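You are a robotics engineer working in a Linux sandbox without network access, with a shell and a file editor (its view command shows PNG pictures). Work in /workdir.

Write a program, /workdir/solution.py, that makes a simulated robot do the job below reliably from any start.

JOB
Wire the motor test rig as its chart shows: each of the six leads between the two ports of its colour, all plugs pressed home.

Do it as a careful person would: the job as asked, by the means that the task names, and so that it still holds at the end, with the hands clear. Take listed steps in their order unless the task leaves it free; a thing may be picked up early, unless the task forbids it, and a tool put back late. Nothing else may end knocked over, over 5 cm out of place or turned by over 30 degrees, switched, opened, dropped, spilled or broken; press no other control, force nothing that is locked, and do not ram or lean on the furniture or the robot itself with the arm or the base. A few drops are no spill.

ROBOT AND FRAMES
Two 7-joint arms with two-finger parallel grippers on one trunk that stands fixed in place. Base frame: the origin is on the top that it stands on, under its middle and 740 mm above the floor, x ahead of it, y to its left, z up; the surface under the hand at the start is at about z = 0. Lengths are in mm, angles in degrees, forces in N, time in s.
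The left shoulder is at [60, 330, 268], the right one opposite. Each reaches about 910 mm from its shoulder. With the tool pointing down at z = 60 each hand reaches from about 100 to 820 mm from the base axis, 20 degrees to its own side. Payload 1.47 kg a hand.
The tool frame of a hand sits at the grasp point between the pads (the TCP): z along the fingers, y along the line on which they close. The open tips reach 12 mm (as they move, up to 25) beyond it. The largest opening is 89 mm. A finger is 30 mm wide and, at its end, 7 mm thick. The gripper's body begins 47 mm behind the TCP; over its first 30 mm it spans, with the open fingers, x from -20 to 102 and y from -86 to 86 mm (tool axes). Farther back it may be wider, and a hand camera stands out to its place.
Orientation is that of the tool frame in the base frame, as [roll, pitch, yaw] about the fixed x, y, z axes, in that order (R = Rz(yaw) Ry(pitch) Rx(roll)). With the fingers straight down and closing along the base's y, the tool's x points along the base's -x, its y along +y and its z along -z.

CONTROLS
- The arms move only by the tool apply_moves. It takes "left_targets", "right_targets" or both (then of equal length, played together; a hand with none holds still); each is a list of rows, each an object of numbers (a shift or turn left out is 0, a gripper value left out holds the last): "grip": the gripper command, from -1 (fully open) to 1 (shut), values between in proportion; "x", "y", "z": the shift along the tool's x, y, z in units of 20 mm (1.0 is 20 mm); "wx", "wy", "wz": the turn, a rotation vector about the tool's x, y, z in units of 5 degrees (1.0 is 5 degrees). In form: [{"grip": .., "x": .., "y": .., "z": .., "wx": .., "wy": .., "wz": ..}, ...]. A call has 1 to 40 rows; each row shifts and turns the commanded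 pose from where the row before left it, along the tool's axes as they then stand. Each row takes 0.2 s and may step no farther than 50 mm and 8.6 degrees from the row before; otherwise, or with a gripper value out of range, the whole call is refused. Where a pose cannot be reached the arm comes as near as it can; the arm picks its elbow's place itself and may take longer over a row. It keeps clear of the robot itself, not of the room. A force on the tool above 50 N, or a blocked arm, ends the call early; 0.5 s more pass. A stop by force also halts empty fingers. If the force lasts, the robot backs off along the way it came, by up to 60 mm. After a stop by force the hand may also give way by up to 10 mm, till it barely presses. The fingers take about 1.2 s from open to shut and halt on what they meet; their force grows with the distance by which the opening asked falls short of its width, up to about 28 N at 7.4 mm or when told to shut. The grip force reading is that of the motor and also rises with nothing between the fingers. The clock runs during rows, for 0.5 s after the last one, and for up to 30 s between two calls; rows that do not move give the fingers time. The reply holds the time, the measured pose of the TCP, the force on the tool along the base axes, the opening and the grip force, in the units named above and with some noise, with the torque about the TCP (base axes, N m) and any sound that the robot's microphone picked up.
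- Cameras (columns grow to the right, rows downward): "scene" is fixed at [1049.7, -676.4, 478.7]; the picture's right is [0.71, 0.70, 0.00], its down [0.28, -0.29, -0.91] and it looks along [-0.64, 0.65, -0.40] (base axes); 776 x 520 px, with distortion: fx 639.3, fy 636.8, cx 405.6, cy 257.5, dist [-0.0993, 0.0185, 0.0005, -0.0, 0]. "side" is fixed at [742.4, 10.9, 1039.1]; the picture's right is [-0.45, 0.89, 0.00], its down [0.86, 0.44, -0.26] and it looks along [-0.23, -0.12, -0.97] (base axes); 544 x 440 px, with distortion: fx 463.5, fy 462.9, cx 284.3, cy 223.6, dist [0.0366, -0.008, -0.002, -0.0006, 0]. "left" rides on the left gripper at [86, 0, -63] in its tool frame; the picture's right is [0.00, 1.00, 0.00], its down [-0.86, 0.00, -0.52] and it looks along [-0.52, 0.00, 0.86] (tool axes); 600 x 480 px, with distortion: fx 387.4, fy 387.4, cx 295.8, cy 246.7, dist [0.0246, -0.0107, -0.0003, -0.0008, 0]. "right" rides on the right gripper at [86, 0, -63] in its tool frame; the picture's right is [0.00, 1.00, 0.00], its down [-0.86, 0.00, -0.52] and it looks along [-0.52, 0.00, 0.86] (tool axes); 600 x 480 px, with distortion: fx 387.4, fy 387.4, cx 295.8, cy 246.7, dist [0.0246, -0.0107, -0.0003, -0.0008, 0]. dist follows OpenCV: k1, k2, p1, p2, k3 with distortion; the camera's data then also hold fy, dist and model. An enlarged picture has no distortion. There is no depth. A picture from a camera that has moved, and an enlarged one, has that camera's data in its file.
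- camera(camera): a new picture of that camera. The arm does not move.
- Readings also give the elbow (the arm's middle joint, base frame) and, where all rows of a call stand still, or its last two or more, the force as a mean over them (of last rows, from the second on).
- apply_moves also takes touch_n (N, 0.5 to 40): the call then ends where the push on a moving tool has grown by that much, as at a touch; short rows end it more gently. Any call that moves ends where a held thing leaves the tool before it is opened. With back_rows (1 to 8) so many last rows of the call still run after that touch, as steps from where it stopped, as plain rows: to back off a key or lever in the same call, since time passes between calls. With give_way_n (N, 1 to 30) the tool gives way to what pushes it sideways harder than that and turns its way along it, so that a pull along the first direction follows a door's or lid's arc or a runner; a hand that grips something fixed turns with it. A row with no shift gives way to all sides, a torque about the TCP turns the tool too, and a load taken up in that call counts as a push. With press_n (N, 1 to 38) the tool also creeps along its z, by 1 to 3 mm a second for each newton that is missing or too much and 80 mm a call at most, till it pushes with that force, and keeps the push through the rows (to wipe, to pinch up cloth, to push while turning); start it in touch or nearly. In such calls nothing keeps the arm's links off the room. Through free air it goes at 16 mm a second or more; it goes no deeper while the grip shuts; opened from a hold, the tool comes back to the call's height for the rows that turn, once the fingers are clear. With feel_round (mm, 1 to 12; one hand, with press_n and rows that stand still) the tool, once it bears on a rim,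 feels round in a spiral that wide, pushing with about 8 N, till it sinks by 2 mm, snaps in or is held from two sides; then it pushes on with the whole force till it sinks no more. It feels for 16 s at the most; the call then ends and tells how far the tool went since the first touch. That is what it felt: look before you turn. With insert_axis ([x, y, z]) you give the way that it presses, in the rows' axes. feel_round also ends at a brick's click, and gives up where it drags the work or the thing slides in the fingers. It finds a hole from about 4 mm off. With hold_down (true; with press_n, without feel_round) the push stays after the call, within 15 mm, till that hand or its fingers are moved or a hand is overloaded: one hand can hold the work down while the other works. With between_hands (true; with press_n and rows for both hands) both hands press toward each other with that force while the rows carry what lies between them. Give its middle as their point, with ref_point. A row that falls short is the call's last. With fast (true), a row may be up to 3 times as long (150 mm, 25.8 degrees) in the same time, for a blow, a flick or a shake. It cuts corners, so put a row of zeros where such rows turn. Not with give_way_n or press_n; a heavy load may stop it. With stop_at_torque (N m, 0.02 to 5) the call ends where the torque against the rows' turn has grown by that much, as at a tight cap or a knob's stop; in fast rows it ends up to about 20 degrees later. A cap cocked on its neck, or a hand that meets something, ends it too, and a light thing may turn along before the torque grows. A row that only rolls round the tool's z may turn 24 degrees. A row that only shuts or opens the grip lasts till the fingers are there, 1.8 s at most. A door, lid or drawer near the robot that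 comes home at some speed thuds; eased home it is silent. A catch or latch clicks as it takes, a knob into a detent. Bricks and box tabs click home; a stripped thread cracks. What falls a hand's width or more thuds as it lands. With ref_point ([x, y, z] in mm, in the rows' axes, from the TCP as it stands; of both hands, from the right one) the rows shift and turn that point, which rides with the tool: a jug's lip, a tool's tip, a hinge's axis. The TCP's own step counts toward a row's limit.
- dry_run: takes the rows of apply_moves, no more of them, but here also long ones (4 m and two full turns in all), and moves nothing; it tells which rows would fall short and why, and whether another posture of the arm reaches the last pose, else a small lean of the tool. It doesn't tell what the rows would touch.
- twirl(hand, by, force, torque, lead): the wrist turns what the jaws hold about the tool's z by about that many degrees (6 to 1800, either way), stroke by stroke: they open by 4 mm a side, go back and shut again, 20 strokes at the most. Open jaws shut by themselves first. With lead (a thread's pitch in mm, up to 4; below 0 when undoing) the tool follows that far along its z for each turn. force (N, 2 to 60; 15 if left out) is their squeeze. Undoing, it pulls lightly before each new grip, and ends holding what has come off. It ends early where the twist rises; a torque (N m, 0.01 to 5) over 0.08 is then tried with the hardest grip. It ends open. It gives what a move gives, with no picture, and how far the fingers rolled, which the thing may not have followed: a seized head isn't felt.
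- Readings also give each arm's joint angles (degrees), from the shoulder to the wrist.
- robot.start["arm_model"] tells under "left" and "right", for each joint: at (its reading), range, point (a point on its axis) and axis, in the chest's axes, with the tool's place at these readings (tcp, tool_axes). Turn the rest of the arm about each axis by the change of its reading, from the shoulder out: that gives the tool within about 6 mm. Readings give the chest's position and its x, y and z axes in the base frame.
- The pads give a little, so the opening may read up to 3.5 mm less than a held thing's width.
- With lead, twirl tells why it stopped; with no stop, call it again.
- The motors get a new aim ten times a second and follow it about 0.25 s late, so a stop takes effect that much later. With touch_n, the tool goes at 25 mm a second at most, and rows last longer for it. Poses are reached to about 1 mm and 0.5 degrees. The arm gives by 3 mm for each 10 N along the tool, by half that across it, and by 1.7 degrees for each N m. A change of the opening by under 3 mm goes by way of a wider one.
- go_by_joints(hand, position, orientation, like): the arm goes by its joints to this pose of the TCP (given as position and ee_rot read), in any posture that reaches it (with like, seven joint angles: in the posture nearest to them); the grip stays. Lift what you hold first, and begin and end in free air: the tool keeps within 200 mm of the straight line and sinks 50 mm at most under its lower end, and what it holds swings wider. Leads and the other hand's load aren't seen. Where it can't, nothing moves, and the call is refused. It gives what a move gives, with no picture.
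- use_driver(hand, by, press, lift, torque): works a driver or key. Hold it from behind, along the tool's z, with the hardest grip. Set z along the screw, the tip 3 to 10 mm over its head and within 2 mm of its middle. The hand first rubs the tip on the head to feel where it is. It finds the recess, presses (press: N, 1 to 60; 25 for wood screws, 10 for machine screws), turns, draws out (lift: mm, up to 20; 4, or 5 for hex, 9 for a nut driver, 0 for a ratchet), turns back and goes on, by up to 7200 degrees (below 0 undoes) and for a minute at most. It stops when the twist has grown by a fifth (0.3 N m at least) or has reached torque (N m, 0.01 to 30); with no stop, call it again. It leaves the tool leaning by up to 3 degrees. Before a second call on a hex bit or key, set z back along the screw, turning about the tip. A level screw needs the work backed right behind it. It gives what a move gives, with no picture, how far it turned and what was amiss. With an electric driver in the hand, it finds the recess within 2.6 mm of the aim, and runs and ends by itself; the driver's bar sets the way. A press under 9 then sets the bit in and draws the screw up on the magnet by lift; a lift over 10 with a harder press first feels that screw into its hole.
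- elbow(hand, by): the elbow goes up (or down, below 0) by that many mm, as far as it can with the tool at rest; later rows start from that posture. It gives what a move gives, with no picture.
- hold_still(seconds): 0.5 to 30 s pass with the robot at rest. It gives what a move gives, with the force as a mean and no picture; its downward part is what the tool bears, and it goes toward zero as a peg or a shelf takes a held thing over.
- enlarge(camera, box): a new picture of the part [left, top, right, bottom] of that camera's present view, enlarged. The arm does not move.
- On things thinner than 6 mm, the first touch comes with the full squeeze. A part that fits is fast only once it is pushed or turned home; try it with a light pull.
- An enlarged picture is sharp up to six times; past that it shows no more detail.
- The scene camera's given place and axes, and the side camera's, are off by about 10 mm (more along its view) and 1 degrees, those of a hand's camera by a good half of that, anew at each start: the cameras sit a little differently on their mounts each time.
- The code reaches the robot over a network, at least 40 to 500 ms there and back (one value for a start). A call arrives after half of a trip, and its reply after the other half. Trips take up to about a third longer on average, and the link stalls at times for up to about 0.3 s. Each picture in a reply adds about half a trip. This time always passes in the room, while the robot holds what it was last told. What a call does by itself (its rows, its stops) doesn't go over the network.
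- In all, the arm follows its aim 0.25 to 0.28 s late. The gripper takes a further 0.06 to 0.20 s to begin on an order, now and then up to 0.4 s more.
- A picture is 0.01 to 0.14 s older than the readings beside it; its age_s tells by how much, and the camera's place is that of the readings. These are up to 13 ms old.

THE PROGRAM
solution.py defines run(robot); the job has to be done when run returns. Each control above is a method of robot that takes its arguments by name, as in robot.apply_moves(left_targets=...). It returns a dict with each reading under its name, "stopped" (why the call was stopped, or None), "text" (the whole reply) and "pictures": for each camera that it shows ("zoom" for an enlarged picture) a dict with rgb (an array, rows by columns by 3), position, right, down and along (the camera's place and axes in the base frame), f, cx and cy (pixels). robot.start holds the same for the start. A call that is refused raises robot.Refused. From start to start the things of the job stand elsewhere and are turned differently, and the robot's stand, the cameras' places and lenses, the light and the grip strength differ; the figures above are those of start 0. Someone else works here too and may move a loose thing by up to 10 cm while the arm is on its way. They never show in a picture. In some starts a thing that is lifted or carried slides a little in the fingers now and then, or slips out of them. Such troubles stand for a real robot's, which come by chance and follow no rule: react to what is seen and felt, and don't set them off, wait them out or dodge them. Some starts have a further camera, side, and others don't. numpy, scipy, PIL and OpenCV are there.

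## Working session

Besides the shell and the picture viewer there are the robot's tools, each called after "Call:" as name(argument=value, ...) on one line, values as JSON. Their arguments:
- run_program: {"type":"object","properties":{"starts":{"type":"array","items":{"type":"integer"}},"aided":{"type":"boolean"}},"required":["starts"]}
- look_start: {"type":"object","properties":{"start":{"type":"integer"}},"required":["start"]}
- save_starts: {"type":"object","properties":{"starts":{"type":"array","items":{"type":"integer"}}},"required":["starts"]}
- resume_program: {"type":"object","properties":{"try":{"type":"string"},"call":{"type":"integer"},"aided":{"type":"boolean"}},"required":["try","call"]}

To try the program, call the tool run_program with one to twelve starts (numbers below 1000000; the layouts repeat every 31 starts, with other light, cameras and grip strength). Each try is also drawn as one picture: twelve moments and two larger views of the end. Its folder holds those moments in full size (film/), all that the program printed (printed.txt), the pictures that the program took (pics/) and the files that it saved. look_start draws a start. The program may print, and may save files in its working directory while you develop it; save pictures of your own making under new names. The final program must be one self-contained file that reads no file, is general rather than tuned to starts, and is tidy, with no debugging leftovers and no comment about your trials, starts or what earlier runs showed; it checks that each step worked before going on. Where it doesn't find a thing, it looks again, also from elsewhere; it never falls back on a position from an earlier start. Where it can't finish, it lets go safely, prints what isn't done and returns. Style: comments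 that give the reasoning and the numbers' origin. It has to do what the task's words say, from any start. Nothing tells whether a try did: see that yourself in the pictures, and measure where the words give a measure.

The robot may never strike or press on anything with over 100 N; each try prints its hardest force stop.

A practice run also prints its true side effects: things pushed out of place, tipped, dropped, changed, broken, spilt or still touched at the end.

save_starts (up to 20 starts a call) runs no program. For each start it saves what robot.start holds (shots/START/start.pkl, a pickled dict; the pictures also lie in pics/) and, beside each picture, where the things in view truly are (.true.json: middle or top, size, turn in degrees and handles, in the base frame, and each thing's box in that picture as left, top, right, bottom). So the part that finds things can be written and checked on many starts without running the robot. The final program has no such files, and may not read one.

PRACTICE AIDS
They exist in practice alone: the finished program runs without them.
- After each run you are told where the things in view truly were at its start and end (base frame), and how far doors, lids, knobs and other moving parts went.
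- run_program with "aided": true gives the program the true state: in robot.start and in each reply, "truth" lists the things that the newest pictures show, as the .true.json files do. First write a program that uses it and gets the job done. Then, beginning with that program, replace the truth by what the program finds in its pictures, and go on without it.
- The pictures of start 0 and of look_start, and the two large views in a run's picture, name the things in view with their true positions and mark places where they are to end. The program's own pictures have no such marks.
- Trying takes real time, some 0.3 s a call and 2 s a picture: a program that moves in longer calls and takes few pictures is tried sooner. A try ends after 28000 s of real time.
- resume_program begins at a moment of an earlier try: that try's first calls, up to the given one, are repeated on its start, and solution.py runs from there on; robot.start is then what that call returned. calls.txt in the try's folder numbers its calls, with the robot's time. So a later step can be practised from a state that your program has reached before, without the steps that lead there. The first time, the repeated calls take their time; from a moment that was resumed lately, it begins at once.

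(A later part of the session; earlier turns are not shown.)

```bash
cd /workdir && cat src/70_job.py
```

```text
# ------------------------------------------------------------------ the job

# The corners of the rig's board (10 mm thick) and its middle along y, from the same pictures as the sockets.
BOARD = np.array([[-38, -256], [97, 188]])
RIG_MIDDLE = -32
# Where an arm stands; with its hand upright within 215 mm of there, its elbow would reach the wall.
SHOULDER = (60, 330)
# So many setbacks on one lead, and it is left till the others are done.
MAX_SETBACKS = 10
# Fingers that are shut further than this hold no plug's body (9.5 mm or more).
THINNEST = 8.0

# A plug held for plugging, in the tool's frame: upright when the hand leans by
# LEAN, with its face 3.5 mm lower than the lowest corner of the fingers.
GRIP_PIN = np.array([math.sin(math.radians(LEAN)), 0, math.cos(math.radians(LEAN))])
GRIP_FACE = np.array([8, 0, FINGER_TIP]) + GRIP_PIN * ((FINGER_HALF - 8) * GRIP_PIN[0] + 3.5)

# How a hand holds a plug: for plugging (then plug is its pose in the tool's
# frame), or as it was picked up, with the pin to the camera (way 1) or from it (-1).
Hold = namedtuple("Hold", "plug way", defaults=[None, 1])
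Find = namedtuple("Find", "hand plug view")

# Where a free plug is taken.  place is in the rig's frame, with y from the rig's middle
# towards the holder's side: just past the board, and high enough for the taker's camera
# to clear what stands below it.  The cable is stiff, so the holder stands off from the
# plug by offset (towards its camera, across, up); it leans where it has to reach far.
# The taker looks from one of the pairs of azimuths in views; it can come from anywhere within sides.
Hang = namedtuple("Hang", "place offset lean views sides")
HANG_FROM_LEVEL = Hang((-8, 250, 160), (88, 0, 205), 0, [(98, 68)], (60, 95))
HANG_FROM_UPRIGHT = Hang((25, -235, 104), (60, 28, 156), 15, [(22, 55), (95, 62)], (15, 120))


def carrying(face, axes):
    """The tool's pose that has a plug's face at that point, in the plugging grip."""
    return face - axes @ GRIP_FACE, axes


def lean_of(axes):
    return math.degrees(math.asin(-axes[2, 0]))


class Job:
    """The steps of wiring a lead; each checks its result and raises Setback if it is amiss."""

    def __init__(self, hands, rig):
        self.hands = hands
        self.rig = rig
        self.held = dict.fromkeys(HANDS)
        self.home = set()
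        self.checked = set()
        self.misses = []
        self.setbacks = 0
        self.tint = {}

    def at(self, x, y, z):
        return rig_to_base(self.rig, [x, y, z])

    def on_rig(self, point):
        return (point - self.at(0, 0, 0)) @ turn(UP * self.rig[2])

    def socket(self, colour, hand):
        return self.at(*SOCKETS[colour][hand])

    def seated(self, colour):
        return [hand for hand in HANDS if (colour, hand) in self.home]

    def holders(self):
        """The hands that still hold their plug."""
        for hand in HANDS:
            if self.held[hand] and self.hands.width(hand) < THINNEST:
                self.held[hand] = None
        return [hand for hand in HANDS if self.held[hand]]

    def still_holding(self, *hands):
        if not set(hands) <= set(self.holders()):
            raise Setback("a plug slipped out of the fingers")

    def close_on(self, hand, shape):
        """Shut the fingers; True if what they met is as thick as the plug's body."""
        return shape.thickness - 1.5 < self.hands.grip(hand, 0) < shape.width + 2

    def let_go(self, hand, opening):
        self.held[hand] = None
        self.hands.grip(hand, opening)

    # ---- finding a lead and picking it up

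    def lookout(self, hand, y=None, azimuth=0):
        """A pose that looks down on the bench, 16 degrees off the vertical to avoid glare."""
        y = RIG_MIDDLE + 300 * SIDE[hand] if y is None else y
        return self.hands.viewpoint(hand, self.at(0, y, 6), 350, attitude(azimuth, -15))

    def raise_elbow(self, hand):
        """An empty hand whose elbow stays low at the lookout (560 mm is usual) has its arm wound up: unwind it."""
        hands, (position, axes) = self.hands, self.lookout(hand)
        if hands.reading[hand + "_elbow"][2] < 470:
            hands.move({hand: (position, axes)})
        if hands.reading[hand + "_elbow"][2] < 470:
            hands.move({hand: (position + UP * 130, axes)})
            hands.unwind(hand, position + UP * 130, axes)
            hands.go({hand: (position, axes)})

    def learn_tint(self, hand):
        """Most of what a hand sees from its lookout is bare bench."""
        view = self.hands.raw_look(hand)
        self.tint[hand] = np.median(view.sample(level_grid(self.at(-20, RIG_MIDDLE + 290 * SIDE[hand], 0),
                                                           130, 70, 4)), axis=(0, 1))

    def spot(self, hand, colour, centre, half, heights):
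        """The colour's plugs round a place on the bench, each confirmed in an enlarged picture."""
        whole = self.hands.look(hand, centre, half)
        guesses, bench = scan_bench(whole, centre, half, colour, heights, self.tint[hand])
        finds = []
        for guess in guesses:
            if guess.score < max(0.2, 0.75 * guesses[0].score):
                break
            if any(np.linalg.norm(np.cross(body_middle(guess) - body_middle(find.plug), whole.axes[2])) < 15
                   for find in finds if find.plug.score > 0.8):
                continue
            view = self.hands.look(hand, body_middle(guess), 32)
            plug = fit_lying(view, SHAPES[colour], guess)
            if plug.score > 0.58 and looks_like(view, plug, bench, colour) and self.within_reach(hand, plug.face):
                finds.append(Find(hand, plug, view))
        return finds

    def search(self, colour):
        """Yields what is found, view by view: beside the rig, further back, on it and further out."""
        # After a setback the cameras look from another side.
        azimuth = (0, 25, -25)[self.setbacks % 3]
        self.hands.go({hand: self.lookout(hand, azimuth=azimuth) for hand in HANDS}, dict.fromkeys(HANDS, 89))
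        for hand in HANDS:
            self.raise_elbow(hand)
        for hand in set(HANDS) - set(self.tint):
            self.learn_tint(hand)
        # The side nearer to the lead's sockets is the likelier one.
        order = sorted(HANDS, key=lambda hand: -SIDE[hand] * (SOCKETS[colour]["right"][1] - RIG_MIDDLE))
        for x, half in ((30, 140), (-160, 120)):
            for hand in order:
                yield self.spot(hand, colour, self.at(x, RIG_MIDDLE + 300 * SIDE[hand], 6), half, [6])
        for y in (-170, 110, -25, -500, 450):
            hand = "left" if y > 0 else "right"
            self.hands.go({hand: self.lookout(hand, y, azimuth), OTHER[hand]: self.lookout(OTHER[hand])})
            yield self.spot(hand, colour, self.at(10, y, 6), 140, [6, 16, 42, 60])

    @staticmethod
    def picking_attitude(plug):
        """Fingers astride the plug, with the camera over its pin (way 1) unless that points to the rear."""
        way = 1 if abs(bearing(plug.axes[:, 2])) < 105 else -1
        return attitude(bearing(way * plug.axes[:, 2])), way

    @staticmethod
    def within_reach(hand, point):
        return math.hypot(point[0] - SHOULDER[0], point[1] - SHOULDER[1] * SIDE[hand]) > 215

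    def near_chart(self, plug):
        """Whether a hand over this plug may touch the chart, which is 400 mm wide and leans back behind the rig."""
        body = [[x, y, 0] for x in (-45, 102) for y in (-70, 0, 70)] @ self.picking_attitude(plug)[0].T
        corners = self.on_rig(body_middle(plug) + body)
        return bool(np.any((corners[:, 0] < -90) & (np.abs(corners[:, 1] - RIG_MIDDLE) < 210)))

    def over_board(self, points):
        spots = self.on_rig(points)[..., :2]
        return bool(np.any(np.all((spots > BOARD[0] - 1) & (spots < BOARD[1] + 1), axis=-1)))

    def fingers_on_board(self, middle, azimuth, opening):
        """Whether a finger (7 mm thick) would land on the board if the hand came down there."""
        corners = [[x, side * (opening / 2 + 7), 0] for x in (-FINGER_HALF, 0, FINGER_HALF) for side in (1, -1)]
        return self.over_board(middle + corners @ turn(UP * azimuth).T)

    def misses_at(self, point):
        return sum(np.linalg.norm((point - miss)[:2]) < 20 for miss in self.misses)

    def pick(self, colour):
        def trouble(find):
            plug = find.plug
            return self.misses_at(body_middle(plug)) + 3.5 * self.near_chart(plug) + 2 * (plug.score < 0.66)

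        finds = []
        for more in self.search(colour):
            finds += more
            if any(trouble(find) < 3 and find.plug.score >= 0.66 for find in finds):
                break
        if not finds:
            raise Setback("the lead was not found")
        # Of two plugs alike, the one to the front is further from the chart.
        find = min(finds, key=lambda find: trouble(find) - find.plug.score - find.plug.face[0] / 1000)
        misses = self.misses_at(body_middle(find.plug))
        self.misses.append(body_middle(find.plug))
        plug = self.look_down_on(colour, find)
        # A plug that lies against the board is first pulled into the open; after a miss, the other way is tried.
        cramped = self.fingers_on_board(body_middle(plug), bearing(plug.axes[:, 2]), SHAPES[colour].width + 7)
        if cramped == (misses % 2 == 1) or not self.tug(colour, find.hand, plug):
            # After a miss, the grip goes further back or forward: something lies beside the plug.
            self.lift(colour, find.hand, plug, back=(-1, 8, -8)[misses % 3])

    def feel_to(self, hand, position, axes, opening, force=3):
        """A slow move near things that ends at a touch."""
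        if self.hands.move({hand: (position, axes)}, {hand: opening}, touch_n=force):
            raise Setback("the way down to the lead is barred")

    def look_down_on(self, colour, find):
        """Bring the hand over a plug, high enough to clear the motor, and fit it in both pictures."""
        hands, hand, middle = self.hands, find.hand, body_middle(find.plug)
        axes, wary = self.picking_attitude(find.plug)[0], self.near_chart(find.plug)
        hands.go({hand: (np.r_[middle[:2], 290 if wary else 190], axes), OTHER[hand]: self.lookout(OTHER[hand])},
                 {hand: 60})
        self.feel_to(hand, np.r_[middle[:2], 95 + max(middle[2], 6)], axes, 60, 1.5 if wary else 3)
        plug = fit_height([find.view, hands.look(hand, middle, 40)], SHAPES[colour], find.plug)
        # What stands high beside the rig is more likely part of another thing, so it has to fit better.
        if plug.score < (0.68 if plug.face[2] > 20 and not self.over_board(plug.face) else 0.54):
            raise Setback("the plug is not where it seemed to be")
        return plug

    def cable_grip(self, colour, hand, plug):
        """Where fingers open by 14 mm can straddle a plug's cable, and from which azimuth; None if nowhere.

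        The hand leans by 20 degrees, away from the chart, so only the fingers'
        front corners come down on the cable; its camera then has to keep off the rig.
        """
        view = self.hands.look(hand, plug.face - 75 * plug.axes[:, 2], 65)
        cable = trace_cable(view, SHAPES[colour], plug, bench_colour(view.rgb, self.tint[hand]), colour)
        options = []
        for number, skew, aside in product(range(4, len(cable) - 2), range(-20, 21, 10), (0, 2, -2)):
            azimuth = wrap(bearing(cable[number - 2] - cable[number + 2]), 180) + skew
            spot, ahead = cable[number] + aside * heading(azimuth + 90), heading(azimuth)
            if self.within_reach(hand, spot + 60 * ahead) and not self.over_board(spot + 110 * ahead) and not (
                    self.fingers_on_board(spot - 10 * ahead, azimuth, 15)):
                # Best near the plug, which then follows the hand, and squarely astride.
                cost = number / 15 + abs(skew) / 20 + abs(aside) / 4 + 2 * self.misses_at(spot)
                options.append((cost, spot, azimuth))
        return min(options, key=lambda option: option[0])[1:] if options else None

    def way_into_the_open(self, hand, plug):
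        """The shift, up to 40 by 60 mm, that takes a plug to the barest bench with room for the fingers."""
        middle = body_middle(plug)
        top = self.hands.look(hand, middle, 100).sample(level_grid(middle, 65, 85, 1.0))
        # Things have rims of 12 % contrast or more within 2 mm; the hand's shadow is softer.
        rims = cv2.morphologyEx(np.log(top + 25), cv2.MORPH_GRADIENT, np.ones((3, 3))).max(axis=-1) > 0.12
        clutter = cv2.blur(rims.astype(np.float32), (40, 44))

        def cost(shift):
            moved = plug._replace(face=plug.face + shift)
            x, y, _ = self.on_rig(middle + shift)
            # The bench ends 150 mm in front of the rig's origin and 370 mm to the right of its middle.
            faults = (x > 120, abs(y - RIG_MIDDLE) > 345, self.near_chart(moved), np.linalg.norm(shift) < 15,
                      self.fingers_on_board(middle + shift, bearing(plug.axes[:, 2]), 35),
                      not self.within_reach(hand, moved.face))
            return sum(faults) + clutter[65 + int(shift[0]), 85 + int(shift[1])] + np.linalg.norm(shift) / 1000

        return min(level_grid(np.zeros(3), 40, 60, 5).reshape(-1, 3), key=cost)

    def tug(self, colour, hand, plug):
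        """Move a plug into the open by its cable; False if that can't be got at either."""
        hands, grip = self.hands, self.cable_grip(colour, hand, plug)
        if grip is None:
            return False
        (spot, azimuth), shift = grip, self.way_into_the_open(hand, plug)
        self.misses.append(spot)
        self.setbacks += 1
        axes = attitude(azimuth, 20)
        position = np.r_[spot[:2], 0] + 4 * heading(azimuth) - axes @ [FINGER_HALF, 0, FINGER_TIP]
        self.feel_to(hand, position + UP * 80, axes, 14)
        self.feel_to(hand, position + UP * 30, axes, 14)
        hands.settle(hand, position + UP * 30, 0.8)
        hands.probe(hand, -UP * 36, 3)
        hands.shift(hand, UP * 0.8)
        if hands.grip(hand, 0) < 9:
            # 22 mm up, the plug passes over the others.
            hands.shift(hand, UP * 22)
            hands.probe(hand, shift, 5)
            hands.probe(hand, -UP * 20, 3)
        hands.grip(hand, 14)
        hands.shift(hand, UP * 150)
        return True

    def lift(self, colour, hand, plug, back):
        """Take a lying plug from above, that far behind its body's middle, and raise it till the lead hangs."""
        hands, shape = self.hands, SHAPES[colour]
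        (axes, way), pin = self.picking_attitude(plug), heading(bearing(plug.axes[:, 2]))
        middle = body_middle(plug) - back * pin
        self.feel_to(hand, middle + UP * 50, axes, shape.width + 7)
        hands.settle(hand, middle + UP * 50, 0.8)
        self.straddle(hand, max(middle[2] - shape.thickness / 2, 0))
        if not self.close_on(hand, shape):
            hands.grip(hand, shape.width + 7)
< truncated lines 288-401 >
... self.hands.width(hand) < (FLAT.width + FLAT.thickness) / 2:
            across = np.cross(across, GRIP_PIN)
        self.held[hand] = Hold(Plug(GRIP_FACE, np.stack([across, np.cross(GRIP_PIN, across), GRIP_PIN], axis=1)))

    def drop_end(self, hand):
        """Let one end go, so that it hangs from the other hand and can be taken anew."""
        if not self.held[hand].plug:
            # This end comes from high up and will hang some 180 mm below the other hand: it should not strike the bench.
            self.hands.shift(OTHER[hand], UP * max(220 - self.hands.aim[OTHER[hand]][0][2], 1))
        self.let_go(hand, 30)
        apart = self.hands.aim[hand][0] - self.hands.aim[OTHER[hand]][0]
        self.hands.shift(hand, UP * 35 + 30 * heading(bearing(apart)))

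    # ---- plugging

    def held_plug(self, hand):
        (position, axes), plug = self.hands.pose(hand), self.held[hand].plug
        return Plug(position + axes @ plug.face, axes @ plug.axes)

    def measure(self, colour, hand):
        """The held plug's pose as both cameras see it, as it may have slid or turned between the pads."""
        shape, (position, axes), guess = SHAPES[colour], self.hands.pose(hand), self.held_plug(hand)
        views = [self.hands.look(camera, guess.face, 28) for camera in HANDS]
        slides = [np.zeros(3)] + [9 * axes @ heading(angle)[[0, 2, 1]] for angle in range(0, 360, 60)]
        plug = guess._replace(score=0.0)
        for slide, pitch in [(slide, pitch) for pitch in (0, 13, -13, 28, -28) for slide in slides]:
            turned = turn(axes[:, 1] * pitch) @ guess.axes
            fit = refine(views, shape, Plug(body_middle(guess) + slide + 10 * turned[:, 2], turned),
                         (2.5, 0.7, 2.5), (2, 5, 2), axes)
            plug = max(plug, fit, key=lambda plug: plug.score)
            if plug.score > 0.6:
                break
        if plug.score > 0.4:
            self.held[hand] = Hold(Plug(axes.T @ (plug.face - position), axes.T @ plug.axes))
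        return plug

    def plugging_attitude(self, colour, hand, across=(0, 1, 0)):
        """across is the plug's width in the tool's frame; a flat socket's slot runs along the rig's y.

        At 62 degrees the fingers fit between the plugs of a row and the hand leans away from the cable.
        """
        if SHAPES[colour] is BANANA:
            return attitude(62 * SIDE[hand], LEAN)
        return attitude(self.rig[2] + (0 if abs(across[1]) > 0.7 else 90 * SIDE[hand]), LEAN)

    def hover(self, colour, hand):
        """Bring the held plug over its socket, with the other hand's camera (and plug) beside it."""
        other, socket = OTHER[hand], self.socket(colour, hand)
        axes = self.plugging_attitude(colour, hand, self.held[hand].plug.axes[:, 0])
        above, watching = socket + UP * 31, attitude(45 * SIDE[other], LEAN)
        holders = self.holders()
        beside = socket + ([12, 110 * SIDE[other], 60] if other in holders else [35, 135 * SIDE[other], 105])
        if other in holders:
            # Both plugs first go to where they are clear of the standing leads, which arch 100 mm over the sockets.
            over = np.array([25, 0, 100])
            self.hands.go({hand: carrying(above + over, axes), other: carrying(beside + over, watching)}, step=30)
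            self.still_holding(*holders)
        self.hands.go({hand: carrying(above, axes), other: carrying(beside, watching)}, step=30)
        self.still_holding(*holders)

    def plug_in(self, colour, hand):
        """Square the held plug up over its socket and press it home."""
        hands, shape, socket = self.hands, SHAPES[colour], self.socket(colour, hand)
        self.hover(colour, hand)
        plug = self.measure(colour, hand)
        square = turn_onto(plug.axes[:, 2], -UP)
        if shape is FLAT:
            square = turn(UP * wrap(self.rig[2] + 90 - bearing(square @ plug.axes[:, 0]), 180)) @ square
        axes = square @ hands.pose(hand)[1]
        # Leaning 5 degrees more than usual brings the camera close to the motor; the socket forgives 7 more.
        excess = max(lean_of(axes) - LEAN - 5, 0)
        axes = turn(-excess * heading(bearing(axes[:, 0]) + 90)) @ axes
        held = self.held[hand].plug
        tip = axes @ (held.face + shape.pin * held.axes[:, 2])
        fingers = FINGER_TIP * axes[2, 2] - FINGER_HALF * abs(axes[2, 0])
        # 10 mm off the pads' middle, a plug would roll out under the press; and the pin needs room to go in.
        slid = np.linalg.norm(held.face - GRIP_FACE) > 10 or fingers - tip[2] < 6
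        if plug.score <= 0.4 or slid or excess > 7 or lean_of(axes) < 5:
            self.drop_end(hand)
            raise Setback("the plug does not sit right in the fingers")
        hands.go({hand: (socket + UP * 3 - tip, axes)}, step=10)
        hands.settle(hand, socket + UP * 3 - tip, 0.5)
        self.still_holding(hand)
        start = len(hands.sounds)
        self.enter(colour, hand)
        if not self.press_home(colour, hand, start):
            raise Setback("the plug did not snap home")
        self.leave(colour, hand)

    def height_over_home(self, colour, hand):
        return self.held_plug(hand).face[2] - self.socket(colour, hand)[2]

    def enter(self, colour, hand):
        """Put the tip, now 3 mm over the socket, into it.  A tip on the rim stays put and meets some 10 N."""
        hands, pin = self.hands, SHAPES[colour].pin
        hands.move({hand: (hands.aim[hand][0] - UP * 7.5, hands.aim[hand][1])}, step=3)
        if self.height_over_home(colour, hand) > pin - 1.7:
            down = [float(v) for v in hands.aim[hand][1].T @ -UP]
            hands.send({hand: [{}] * 10}, press_n=10, feel_round=3, insert_axis=down)
            hands.aim[hand] = hands.pose(hand)
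            if self.height_over_home(colour, hand) > pin - 2:
                raise Setback("the plug did not find its socket")

    def press_home(self, colour, hand, start, regrips=2):
        """Press a plug that has entered till it snaps in; True if that was heard since the sound number start.

        The catch, 4 mm short of home, takes up to 15 N.  The arm gives by 0.43 mm
        for each N, so an aim 8 mm past home presses with 28 N there and 19 N at home.
        """
        hands = self.hands
        for regrips_left in range(regrips, -1, -1):
            depth = self.height_over_home(colour, hand) + 8 + hands.aim[hand][0][2] - hands.pose(hand)[0][2]
            hands.probe(hand, -UP * depth, 25, step=3)
            hands.wait(0.5)
            if hands.heard("snap", start) or not regrips_left:
                break
            # It binds, has slid up the fingers, or the fingers have landed: a new grip frees all three.
            self.relax(hand)
            hands.grip(hand, hands.width(hand) + 5.5)
            self.grip_standing(colour, hand, 4)
        self.relax(hand)
        return hands.heard("snap", start)

    def relax(self, hand):
        """Take the push off, or the fingers would spring down as they open."""
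        self.hands.move({hand: (self.hands.pose(hand)[0], self.hands.aim[hand][1])})

    def grip_standing(self, colour, hand, height):
        """Close the open fingers on a plug that stands in its socket, that high above home."""
        hands, shape = self.hands, SHAPES[colour]
        across = self.held[hand].plug.axes[:, 0] if self.held[hand] else (0, 1, 0)
        goal = carrying(self.socket(colour, hand) + UP * height, self.plugging_attitude(colour, hand, across))
        self.held[hand] = None
        if hands.move({hand: goal}, step=5, touch_n=6):
            raise Setback("the way to the standing plug is barred")
        hands.settle(hand, goal[0], 0.6)
        if not self.close_on(hand, shape):
            if hands.width(hand) < THINNEST:
                self.home.discard((colour, hand))
            hands.grip(hand, shape.width + 6)
            raise Setback("the standing plug was missed")
        self.hold_upright(hand, shape)

    def leave(self, colour, hand):
        """Let go of a seated plug, opening only as far as its neighbours allow, and back away."""
        self.home.add((colour, hand))
        self.let_go(hand, self.hands.width(hand) + 5.5)
        self.hands.shift(hand, -45 * self.hands.aim[hand][1][:, 2])
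        self.hands.shift(hand, np.array([0, 40 * SIDE[hand], 90]))

    def reach_standing(self, colour, hand, height):
        axes = self.plugging_attitude(colour, hand)
        position = carrying(self.socket(colour, hand) + UP * height - 45 * axes[:, 2], axes)[0]
        self.hands.go({hand: (position + [0, 40 * SIDE[hand], 100], axes), OTHER[hand]: self.lookout(OTHER[hand])},
                      {hand: SHAPES[colour].width + 8})
        self.hands.go({hand: (position, axes)})
        self.grip_standing(colour, hand, height)

    def unplug(self, colour, hand):
        """With the free end lost, the seated one is the sure handle: pull it and let the lead hang again."""
        self.reach_standing(colour, hand, 0)
        self.hands.shift(hand, UP * 25, step=4)
        if hand not in self.holders():
            raise Setback("the seated plug did not come out")
        self.home.discard((colour, hand))
        self.hands.shift(hand, UP * 240, step=25)

    # ---- the final check

    def inspect(self):
        """The plugs that were put in but aren't seen to be home, from any of three sides."""
        hands, doubts = self.hands, sorted(self.home)
        for azimuth, lean in ((60, 15), (15, 20), (85, 22)):
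            # From 275 mm the finger tips clear the leads' arches by some 30 mm.
            hands.go({hand: hands.viewpoint(hand, self.at(25, RIG_MIDDLE + 75 * SIDE[hand], 45), 275,
                                            attitude(azimuth * SIDE[hand], lean)) for hand in HANDS},
                     dict.fromkeys(HANDS, 89))
            doubts = [end for end in doubts if not self.seen_home(*end)]
            if not doubts:
                break
        return doubts

    def seen_home(self, colour, hand):
        socket = self.socket(colour, hand)
        cameras = sorted(HANDS, key=lambda camera: np.linalg.norm(self.hands.pose(camera)[0] - socket))
        return any(stands_home(self.hands.look(camera, socket + UP * 15, 30), SHAPES[colour], socket, self.rig[2])
                   for camera in cameras if self.hands.camera_now(camera).shows(socket + UP * 15, 30))

    def press_again(self, colour, hand):
        """Grip a doubtful plug and press it; one that isn't there no longer counts as put in."""
        self.reach_standing(colour, hand, 4)
        self.press_home(colour, hand, len(self.hands.sounds), regrips=0)
        self.leave(colour, hand)

    # ---- the order of the steps

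    def next_step(self, colour):
        holders, seated = self.holders(), self.seated(colour)
        if seated and holders:
            self.plug_in(colour, holders[0])
        elif seated:
            self.unplug(colour, seated[0])
        elif not holders:
            self.pick(colour)
        elif len(holders) == 1:
            self.hand_over(colour, holders[0])
        elif all(self.held[hand].plug for hand in HANDS):
            # The controller's end goes first, while there is most room round it.
            self.plug_in(colour, min(HANDS, key=lambda hand: abs(SOCKETS[colour][hand][1] - RIG_MIDDLE)))
        else:
            self.drop_end(next(hand for hand in HANDS if not self.held[hand].plug))

    def back_off(self, colour):
        """After a setback: up and clear, but never so far that the lead goes taut."""
        hands = self.hands
        hands.wait(1)
        holders = self.holders()
        tethered = len(holders) == 2 or self.seated(colour)
        for hand in sorted(HANDS, key=lambda hand: hand in holders):
            position, axes = hands.aim[hand] = hands.pose(hand)
            if hand not in holders and hands.width(hand) < 16:
                hands.grip(hand, 18)
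            height = 220 if hand not in holders else 100 if tethered else 250
            if position[2] < height:
                hands.move({hand: (np.r_[position[:2], height], axes)}, step=25)
        for hand in set(HANDS) - set(holders):
            self.raise_elbow(hand)

    def put_down(self, colour):
        """Give up a lead: lower what is held till it has next to no way to fall, and let go."""
        if len(self.holders()) == 2:
            self.let_go("left", 30)
        for hand in self.holders():
            if not self.seated(colour):
                self.hands.move({OTHER[hand]: self.lookout(OTHER[hand])})
                self.hands.move({hand: (self.at(-30, RIG_MIDDLE + 290 * SIDE[hand], 330), attitude(0))}, step=30)
                self.hands.move({hand: (self.at(60, RIG_MIDDLE + 290 * SIDE[hand], 55), attitude(0))}, touch_n=3)
            self.let_go(hand, 30)
        self.back_off(colour)

    def attempt(self, colour, step, *arguments):
        """Take a step on a lead; after a setback, say why and back off."""
        try:
            step(colour, *arguments)
        except self.hands.troubles as reason:
            print(f"{colour} lead: {reason}")
            self.setbacks += 1
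            self.back_off(colour)

    def wire(self, colour):
        self.setbacks, self.misses = 0, []
        while len(self.seated(colour)) < 2:
            if self.setbacks >= MAX_SETBACKS:
                return self.put_down(colour)
            self.attempt(colour, self.next_step)

    def wire_all(self):
        """Wire, look, and mend what is amiss, in up to three rounds."""
        for rounds_left in (2, 1, 0):
            for colour in SOCKETS:
                self.wire(colour)
            self.checked = self.home - set(self.inspect())
            if len(self.checked) == len(SOCKET_POINTS) or not rounds_left:
                break
            for colour, hand in sorted(self.home - self.checked):
                self.attempt(colour, self.press_again, hand)
                self.put_down(colour)

    def report(self):
        for colour in SOCKETS:
            for hand in HANDS:
                if (colour, hand) not in self.home:
                    print(f"Not done: the {colour} lead's {hand} plug is not in its socket.")
                elif (colour, hand) not in self.checked:
                    print(f"Not sure: the {colour} lead's {hand} plug was pressed in, but not seen to be home.")
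        if len(self.home & self.checked) == len(SOCKET_POINTS):
            print("Done: all twelve plugs snapped in and were seen to be home.")


def run(robot):
    hands, job = Hands(robot), None
    for _ in range(3):
        try:
            job = job or Job(hands, survey(hands))
            job.wire_all()
            break
        except hands.troubles as reason:
            print(f"Setback: {reason}")
    if job is None:
        print("Not done: the rig could not be surveyed, so no lead is wired.")
        return
    hands.move({hand: job.lookout(hand) for hand in HANDS})
    job.report()
```

```bash
cd /workdir && sed -n 284,405p src/70_job.py; ls runs | tail; cat dev/force.py; cat dev/sum.sh
```

```text
        hands.settle(hand, middle + UP * 50, 0.8)
        self.straddle(hand, max(middle[2] - shape.thickness / 2, 0))
        if not self.close_on(hand, shape):
            hands.grip(hand, shape.width + 7)
            raise Setback("the fingers did not close on the plug")
        self.held[hand] = Hold(way=way)
        self.misses.pop()
        # Rising back along the cable peels the lead off the bench instead of dragging it.
        top = hands.aim[hand][0] - 60 * pin
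        top[0], top[2] = max(top[0], min(middle[0], self.rig[0])), 320
        hands.shift(hand, UP * 15)
        hands.go({hand: (top, axes)}, step=30)

    def straddle(self, hand, floor):
        """Lower the finger tips on both sides of a plug that lies at the height of floor."""
        hands = self.hands
        for slides_left in (2, 1, 0):
            if not hands.probe(hand, UP * (floor - 5 + FINGER_TIP - hands.aim[hand][0][2]), 3):
                return
            # Tips that stand on a single cable (5 mm) still reach the plug's flanks.
            if hands.pose(hand)[0][2] - FINGER_TIP < floor + 5.5 or not slides_left:
                break
            # One finger stands on another plug or on crossed leads; under some 8 N the torque tells which.
            # That finger then pushes the plug out by its own width and the gap, and steps down beside it.
            hands.shift(hand, -UP * 2.5)
            hands.wait(0.5)
            axes = hands.pose(hand)[1]
            force, torque = hands.force(hand) @ axes, np.array(hands.reading[hand + "_ft_torque"]) @ axes
            side = -math.copysign(1, 1000 * torque[0] + FINGER_TIP * force[1])
            hands.shift(hand, UP * 3.7)
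            hands.probe(hand, -13 * side * axes[:, 1], 4)
        hands.shift(hand, UP * 0.8)

    # ---- taking the hanging plug

    def present(self, colour, holder, hang, spin):
        """Hang the lead in front of the other hand; gives its free plug's pose from two views."""
        hands, shape, taker = self.hands, SHAPES[colour], OTHER[holder]
        place = self.at(hang.place[0], RIG_MIDDLE + hang.place[1] * SIDE[holder], hang.place[2])
        away = 70 * SIDE[holder] + spin
        position = place + turn(UP * away) @ (hang.offset * np.array([1, SIDE[holder], 1]))
        # A white plug hardly shows before the white chart, so it is first looked at against the rig.
        first, second = SIDE[taker] * np.array(hang.views[(self.setbacks + (shape is FLAT)) % len(hang.views)])
        # The lead comes in a little more than a plug's length too low, and is then raised:
        # against any background, the plug's edges are the ones that are new.
        rise = UP * 24
        hands.go({holder: (position - rise, attitude(wrap(away + 90 * (self.held[holder].way - 1)), hang.lean)),
                  taker: carrying(place + 130 * heading(first) + UP * 60, attitude(first, LEAN))},
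                 {taker: 89}, step=30)
        hands.go({taker: carrying(place + 80 * heading(first), attitude(first, LEAN))})
        before = hands.look(taker, place + UP * 8, 80)
        hands.shift(holder, rise, step=10)
        hands.wait(0.5 + min(self.setbacks, 2))
        self.still_holding(holder)
        views = [hands.look(taker, place + UP * 8, 80)]
        seen = [plug for plug in scan_air(views[0], place + UP * 8, 62, shape, before=before)
                if hue_fits(views[0], plug, self.tint[taker], colour)]
        for guess in seen[:2]:
            # The plug's size in the picture tells its distance no better than the plan does, so the two are averaged.
            sight = unit(body_middle(guess) - views[0].place)
            guess = guess._replace(face=guess.face - 0.5 * ((guess.face - place) @ sight) * sight)
            hands.go({taker: carrying(guess.face + 70 * heading(second), attitude(second, LEAN))})
            views[1:] = [hands.look(taker, body_middle(guess), 48)]
            seconds = scan_air(views[1], body_middle(guess), 40, shape, eye=views[0].place)
            plug = fit_hanging(views, shape, guess, seconds)
            if plug.score > 0.58:
                return plug
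        raise Setback("the hanging plug was not seen")

    def choose_side(self, colour, holder):
        """Present the free plug so that it can be taken well; gives it with the taker's azimuth."""
        hang, side = HANG_FROM_UPRIGHT if self.held[holder].plug else HANG_FROM_LEVEL, SIDE[OTHER[holder]]
        low, high = sorted(side * np.array(hang.sides))
        # After a setback the lead is turned a little, for another background and another reach.
        spin = (0, 15, -15)[self.setbacks % 3]
        if SHAPES[colour] is BANANA:
            plug = self.present(colour, holder, hang, spin)
            # A plug that hangs askew is met from the side on which it neither nears nor flees the hand.
            return plug, min(np.arange(low, high + 1), key=lambda azimuth: (
                abs(plug.axes[:, 2] @ heading(azimuth)) + abs(azimuth - side * hang.views[0][1]) / 230))
        # A flat plug is met square, by its narrow sides.  The cable bends about the plug's
        # width, so that is across the holder, and the holder has to face the taker.
        spin += 0 if self.held[holder].plug else 40 * SIDE[holder]
        for _ in range(3):
            plug = self.present(colour, holder, hang, spin)
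            square = bearing(turn_onto(plug.axes[:, 2], -UP) @ plug.axes[:, 0]) + 90
            twist = wrap(square - (low + high) / 2, 180)
            if abs(twist) < (high - low) / 2 or self.held[holder].plug:
                break
            spin = wrap(spin - twist, 180)
        # Where the holder can't turn it so, the plug's wide faces have to do.
        return plug, (low + high) / 2 + (twist if abs(twist) < (high - low) / 2 else wrap(twist, 90))

    def hand_over(self, colour, holder):
        """Let the lead hang beside the rig and take its free plug in the plugging grip."""
        hands, shape, taker = self.hands, SHAPES[colour], OTHER[holder]
        plug, azimuth = self.choose_side(colour, holder)
        # The fingers square up what tilt is left between them, so the hand follows only half of that.
        across = heading(azimuth + 90)
        pin = unit(plug.axes[:, 2] - 0.5 * (plug.axes[:, 2] @ across) * across)
        # Where the pin points at the hand, the cable bows towards the palm: the hand then keeps 8 degrees of its lean.
        # Where it points away, the hand follows to a lean of 60 degrees; past that its camera would reach the bench.
        nod = math.degrees(math.asin(pin @ heading(azimuth)))
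        lean = min(LEAN + np.clip(nod, 0, 8), 60 + nod)
        face, axes = body_middle(plug) + 10 * pin, turn_onto(-UP, pin) @ attitude(azimuth, lean)
        hands.go({taker: carrying(face + 55 * heading(azimuth), axes)}, {taker: 44})
        hands.go({taker: carrying(face, axes)}, step=20)
        hands.settle(taker, carrying(face, axes)[0], 0.8)
        if not self.close_on(taker, shape):
            hands.grip(taker, 44)
            hands.shift(taker, 60 * heading(azimuth))
            raise Setback("the hanging plug was missed")
        self.hold_upright(taker, shape)

    def hold_upright(self, hand, shape):
        """Note the plugging grip; the opening tells whether a flat plug is held by its faces."""
        across = np.array([0.0, 1.0, 0.0])
        if shape is FLAT and self.hands.width(hand) < (FLAT.width + FLAT.thickness) / 2:
            across = np.cross(across, GRIP_PIN)
        self.held[hand] = Hold(Plug(GRIP_FACE, np.stack([across, np.cross(GRIP_PIN, across), GRIP_PIN], axis=1)))

    def drop_end(self, hand):
017_start53
017_start57
018_start102
018_start76
018_start79
019_start76
020_start58
020_start59
020_start60
020_start61
# forces rarely used paths: only some leads, white given up once (so it lies in a heap), white rear plug
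_ins=Job.inspect; _cnt=[0]
def _i2(J):
    d=_ins(J); _cnt[0]+=1
    return sorted(set(d)|{('white','left'),('red','left')}&J.home) if _cnt[0]==2 else d
Job.inspect=_i2
_pi=Job.plug_in; _given=set()
def _p2(J,c,h):
    if c in ('white','black') and c not in _given:
        _given.add(c); print('   FORCED GIVE UP'); J.setbacks=99; return
    _pi(J,c,h)
Job.plug_in=_p2
#!/bin/bash
for d in /workdir/runs/$1_start*; do echo "== ${d##*_start} $(grep -c SEATED $d/printed.txt) $(grep -E '^Done' $d/printed.txt | cut -c1-4) $(grep -o 'time [0-9.]*' $d/printed.txt) $(grep -oE "thud|pop|TRACE|press_again|unplug|grip_standing" $d/printed.txt | sort | uniq -c | tr -s ' \n' ' ')"; grep -E "lead:|^Setback" $d/printed.txt | cut -c1-90 | uniq -c; done
```

```bash
cd /workdir && cat src/50_hands.py; cat dev/env.py; cat dev/trace.py; cat dev/hook.py; cat dev/few.py
```

```text
# ---------------------------------------------------------------- the hands

class Setback(Exception):
    """A step did not work out; the caller takes stock and tries again."""


def swing_between(start, end):
    """The turn about the vertical between two attitudes, by way of the front.

    The wrist's end stop lies with the camera towards the shoulder.
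    """
    swing = bearing(end[:, 0]) - bearing(start[:, 0])
    return wrap(swing) if abs(wrap(swing)) < 20 else swing


class Hands:
    """Moves, grips and pictures in base-frame terms."""

    def __init__(self, robot):
        self.robot = robot
        self.reading = robot.start
        # A picture that shows nothing of what is sought can also leave a fit with no points to go on.
        self.troubles = (Setback, robot.Refused, ValueError, IndexError, ZeroDivisionError, cv2.error)
        self.aim = {hand: self.pose(hand) for hand in HANDS}
        self.errors = {hand: np.zeros(7) for hand in HANDS}
        self.sounds = []
        # One view of each camera with the tool's pose then: it tells where the camera rides.
        self.first = {hand: (self.raw_look(hand), self.pose(hand)) for hand in HANDS}

    def pose(self, hand):
        angles = self.reading[hand + "_ee_rot"]
        return (np.array(self.reading[hand + "_position"], float),
                Rotation.from_euler("xyz", angles, degrees=True).as_matrix())

    def width(self, hand):
        return self.reading[hand + "_gripper_width"]

    def force(self, hand):
        return np.array(self.reading[hand + "_force"], float)

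    def heard(self, sound, since):
        return any(sound in sounds for sounds in self.sounds[since:])

    def send(self, rows, **options):
        """One call of apply_moves; gives why it was stopped, or None."""
        self.reading = self.robot.apply_moves(**{h + "_targets": r for h, r in rows.items()}, **options)
        self.sounds.append(str(self.reading.get("heard", "")))
        return self.reading["stopped"]

    def rows_to(self, hand, goal, shares):
        """Rows along the straight line to goal, with the turn about the vertical kept apart."""
        (p0, r0), (p1, r1) = self.aim[hand], goal
        swing = swing_between(r0, r1)
        rest = turn_of(r0.T @ turn(-UP * swing) @ r1)
        rows, p, r = [], p0, r0
        for share in shares:
            p_next, r_next = p0 + share * (p1 - p0), turn(UP * swing * share) @ r0 @ turn(rest * share)
            values = np.r_[r.T @ (p_next - p) / 20, turn_of(r.T @ r_next) / 5]
            rows.append(dict(zip(("x", "y", "z", "wx", "wy", "wz"), map(float, values))))
            p, r = p_next, r_next
        return rows

    def move(self, goals, openings=None, step=45.0, **options):
        """Move hands to (position, axes) together; gives why it was stopped, or None.

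        The speed rises and falls as a sine, so that a hanging lead swings
        little; step is the longest row.  Rows may turn 8.6 degrees at most.
        """
        count = 1
        for hand, (position, axes) in goals.items():
            p0, r0 = self.aim[hand]
            swing = swing_between(r0, axes)
            angle = abs(swing) + np.linalg.norm(turn_of(r0.T @ turn(-UP * swing) @ axes))
            count = max(count, math.ceil(math.pi / 2 * max(np.linalg.norm(position - p0) / step, angle / 8.4)))
        shares = (1 - np.cos(np.pi * np.arange(1, count + 1) / count)) / 2
        rows = {hand: self.rows_to(hand, goal, shares) for hand, goal in goals.items()}
        for hand, opening in (openings or {}).items():
            rows[hand][0]["grip"] = self.grip_value(opening)
        stopped = None
        for first in range(0, count, 40):
            stopped = stopped or self.send({h: r[first:first + 40] for h, r in rows.items()}, **options)
        for hand, goal in goals.items():
            # After a stop, or short of a pose, the robot goes on from where it got to.
            self.aim[hand] = self.pose(hand) if stopped or not self.is_at(hand, goal) else goal
        return stopped

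    def unwind(self, hand, position, axes):
        """Go to a pose in the plain posture: elbow up, wrist in the middle of its range.

        An arm may start with its wrist wound either way, and a turn against
        the stop would make it swing its elbow down to the chart.
        """
        angles = Rotation.from_matrix(axes).as_euler("xyz", degrees=True)
        self.reading = self.robot.go_by_joints(hand=hand, position=[float(v) for v in position],
                                               orientation=[float(v) for v in angles],
                                               like=[20, -10, 0, 105, 0, 85, 30])
        self.aim[hand] = self.pose(hand)

    def is_at(self, hand, goal):
        position, axes = self.pose(hand)
        return np.linalg.norm(position - goal[0]) < 6 and np.linalg.norm(turn_of(axes.T @ goal[1])) < 3

    def go(self, goals, openings=None, step=45.0):
        """A move through free air that has to arrive; an arm that had to shift its elbow gets a second go."""
        for _ in range(2):
            stopped = self.move(goals, openings, step)
            if stopped:
                raise Setback(stopped)
            if all(self.is_at(hand, goal) for hand, goal in goals.items()):
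                return
        raise Setback("a pose was out of reach")

    def probe(self, hand, by, force, step=5.0):
        """A shift that ends where it meets that force; True if it did."""
        position, axes = self.aim[hand]
        return bool(self.move({hand: (position + by, axes)}, step=step, touch_n=force))

    def shift(self, hand, by, step=45.0):
        self.go({hand: (self.aim[hand][0] + by, self.aim[hand][1])}, step=step)

    def settle(self, hand, position, tolerance):
        """The joints have about 1 mm of play; trim the aim by what the readings show."""
        for _ in range(3):
            error = position - self.pose(hand)[0]
            if np.linalg.norm(error) < tolerance:
                break
            self.shift(hand, 0.8 * error)

    @staticmethod
    def grip_value(opening):
        return float(np.clip(1 - opening / 44.5, -1, 1))

    def grip(self, hand, opening):
        self.send({hand: [{"grip": self.grip_value(opening)}]})
        return self.width(hand)

    def wait(self, seconds):
        self.reading = self.robot.hold_still(seconds=seconds)
        self.sounds.append(str(self.reading.get("heard", "")))

    def raw_look(self, hand):
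        return View(self.robot.camera(camera=hand)["pictures"][hand])

    def fingers(self):
        """The corners of all four fingers, each tip's first."""
        boxes = []
        for hand in HANDS:
            (p, r), gap = self.pose(hand), self.width(hand) / 2
            for side in (1, -1):
                corners = [[x, side * y, z] for z in (FINGER_TIP, -30)
                           for x in (-FINGER_HALF, FINGER_HALF) for y in (gap, gap + 8)]
                boxes.append(p + corners @ r.T)
        return boxes

    def camera_now(self, hand):
        """The hand's camera where it stands now (with an old picture), for aiming."""
        view, (p0, r0) = self.first[hand]
        p, r = self.pose(hand)
        view = copy.copy(view)
        view.place, view.axes = p + r @ r0.T @ (view.place - p0), view.axes @ r0 @ r.T
        return view.corrected(self.errors[hand])

    def look(self, hand, point, half):
        """An enlarged picture that reaches half mm up and down from point."""
        camera = self.camera_now(hand)
        size = np.array(camera.rgb.shape[1::-1], float)
        reach = np.minimum(half * camera.focal / max(camera.depth(point), 1) * [1.25, 1], size / 2)
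        middle = np.clip(camera.project(point), reach, size - reach)
        box = [int(v) for v in np.r_[np.ceil(middle - reach), middle + reach]]
        view = View(self.robot.enlarge(camera=hand, box=box)["pictures"]["zoom"]).corrected(self.errors[hand])
        view.covers = self.fingers()
        return view

    def viewpoint(self, hand, target, distance, axes):
        """The tool's pose that puts target in the middle of the picture at that distance."""
        view, (p0, r0) = self.first[hand]
        return target - axes @ r0.T @ (view.place - p0 + distance * view.axes[2]), axes

import sys,glob,pickle,time,os
sys.path.insert(0,'/workdir/dev'); sys.path.insert(0,'/workdir')
for _f in sorted(glob.glob('/workdir/src/[0-4]*.py')): exec(compile(open(_f).read(),_f,'exec'))
from kk import load,showk
from mont import mont
np.set_printoptions(suppress=True,precision=2,linewidth=200)
def fingers(pose,w):
    p,R=pose
    return [p+np.array([[x,s*y,z] for z in (FINGER_TIP,-30) for x in (-15,15) for y in (w/2,w/2+8)])@R.T for s in (1,-1)]
def kview(d,covers=(),err=None):
    v=View(d['pic'])
    if err is None: v.place,v.axes=d['place'],d['axes']; v.focal=d.get('focal',v.focal)
    else: v=v.corrected(err)
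    v.covers=covers; return v
def tplugs(d,col):
    out=[]
    for t in d['truth']:
        if t['name']==col+' plug':
            A=turn(UP*t['yaw'])@turn([t['tilt'],0,0])@np.diag([1.,-1,-1]); out.append(Plug(np.array(t['centre'])+A[:,2]*7.5,A))
    return out
def draw(view,shape,plugs,cols=((0,255,0),(255,0,255),(0,255,255)),label=''):
    im=view.rgb[:,:,::-1].copy()
    for i,pl in enumerate(plugs):
        pts,_,_=outline(shape,pl,view.place,view.covers)
        for u,v in view.project(pl.face+pts@pl.axes.T): cv2.circle(im,(int(round(u)),int(round(v))),1,cols[min(i,len(cols)-1)],-1)
    cv2.putText(im,label,(5,20),0,0.6,(0,255,0),2)
    return im
def ang(a,b): return math.degrees(math.acos(np.clip(a@b,-1,1)))
def nload(f):
    d=pickle.load(open(f,'rb')); v=View.__new__(View); v.__dict__.update(d['view']); v.rgb=cv2.imdecode(v.rgb,1); d['v']=v; return d
def shown(files,cols=4,w=2000,out='/workdir/v/a.png'):
    ims=[]
    for f in files:
        im=nload(f)['v'].rgb[:,:,::-1].copy(); cv2.putText(im,f.split('/')[-2][4:]+' '+f.split('/')[-1][:-4],(5,20),0,0.6,(0,255,0),2); ims.append(im)
    cv2.imwrite(out,mont(ims,cols,w))


def _fmt(x):
    if isinstance(x,Plug): return f'P({x.face.round(1)} pin{x.axes[:,2].round(2)} w{bearing(x.axes[:,0]):.0f} s{x.score:.2f})'
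    if isinstance(x,Find): return x.hand+_fmt(x.plug)
    if isinstance(x,list): return '['+', '.join(map(_fmt,x))+']'
    if isinstance(x,(Shape,Hang)): return ''
    return str(x.round(1) if isinstance(x,np.ndarray) else x)
def _wrapm(name,pre=False):
    f=getattr(Job,name)
    def g(J,*a,**k):
        H=J.hands
        if pre: print(f'>> {H.robot.n} {H.robot.t} {name}',*map(_fmt,a),'elb',*[int(H.reading[h+'_elbow'][2]) for h in HANDS],flush=True)
        r=f(J,*a,**k)
        if not pre:
            x=''
            if name=='measure': p=J.held[a[1]].plug; x=f'inhand {(p.face-GRIP_FACE).round(1)} {(p.axes[:,2]-GRIP_PIN).round(2)}'
            if name=='enter': x=round(J.height_over_home(*a),1),H.force(a[1])
            if name=='close_on': x=H.width(a[0])
            if name=='straddle': x=(H.pose(a[0])[0]-UP*FINGER_TIP).round(1),H.width(a[0])
            print(f'   {H.robot.n} {name}',*map(_fmt,a),'->',_fmt(r),x,flush=True)
        return r
    setattr(Job,name,g)
for _n in ('pick','hand_over','plug_in','unplug','drop_end','put_down','grip_standing'): _wrapm(_n,True)
for _n in ('spot','present','measure','close_on','straddle','enter','press_home'): _wrapm(_n)
_leave=Job.leave
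def _lv(J,c,h):
    p=J.held_plug(h); print('   SEATED',c,h,(p.face-J.socket(c,h)).round(1),J.hands.force(h),J.hands.robot.t); _leave(J,c,h)
Job.leave=_lv
_send=Hands.send; _low={h:999 for h in HANDS}
def _sd(H,*a,**k):
    r=_send(H,*a,**k)
    for h in HANDS: _low[h]=min(_low[h],H.reading[h+'_elbow'][2])
    return r
Hands.send=_sd
_run=run
def run(robot):
    R=Spy(robot); _run(R); R.camera(camera='scene'); print('lowest elbows',_low,'time',R.t)
_survey=survey
def survey(H):
    rig=_survey(H); print('RIG',rig,H.errors); _pk.dump((rig,H.errors),open('rig.pkl','wb')); return rig

_go=Hands.go
def _g(H,goals,*a,**k):
    try: _go(H,goals,*a,**k)
    except Setback:
        for h,g in goals.items(): print('   GO FAIL',h,g[0].round(0),'off',(H.pose(h)[0]-g[0]).round(1),turn_of(H.pose(h)[1].T@g[1]).round(1),H.reading[h+'_joint angles'])
        raise
Hands.go=_g


import pickle as _pk
class Spy:
    def __init__(s,robot): s.r=robot; s.start=robot.start; s.Refused=robot.Refused; s.truth=robot.start.get('truth'); s.n=0; s.t=0
    def __getattr__(s,name):
        f=getattr(s.r,name)
        def g(**k):
            r=f(**k); s.n+=1
            if 'truth' in r: s.truth=r['truth']
            s.t=r.get('time',s.t)
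            if r.get('stopped') or r.get('heard'): print('   #',s.n,s.t,name,r.get('heard'),(r.get('stopped') or '')[:75])
            return r
        return g
def _keep(H,view,hand,tag):
    v=copy.copy(view); d=dict(v.__dict__); d['rgb']=cv2.imencode('.png',v.rgb)[1]
    _pk.dump(dict(view=d,hand=hand,truth=H.robot.truth,pose={h:H.pose(h) for h in HANDS},width={h:H.width(h) for h in HANDS},errors=H.errors,t=H.robot.t),open(f'k{H.robot.n:04d}_{tag}_{hand}.pkl','wb'))
    return view
import sys as _sys
_look,_raw=Hands.look,Hands.raw_look
Hands.look=lambda H,hand,point,half:_keep(H,_look(H,hand,point,half),hand,_sys._getframe(1).f_code.co_name.strip('<>'))
Hands.raw_look=lambda H,hand:_keep(H,_raw(H,hand),hand,'raw')
np.set_printoptions(suppress=True,precision=2,linewidth=200)
MAX_SETBACKS=6
_r2=run
def run(robot):
    _r2(robot)
    for i in range(37): print('.'*70)
_att=Job.attempt
def _a(J,c,step,*a):
    def st(*x):
        try: step(*x)
        except (ValueError,IndexError,ZeroDivisionError,cv2.error):
            import traceback; print('TRACE',traceback.format_exc()); raise
    _att(J,c,st,*a)
Job.attempt=_a
_wrapm('inspect'); _wrapm('seen_home'); _wrapm('press_again',True)
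for _n in ('tug','look_down_on','cable_grip','way_into_the_open'): _wrapm(_n)
_gr=Hands.grip
def _g2(H,h,o):
    r=_gr(H,h,o)
    if _sys._getframe(1).f_code.co_name=='tug': print('   tug grip',r,H.pose(h)[0].round(1),round(bearing(H.pose(h)[1][:,0])))
    return r
Hands.grip=_g2
```

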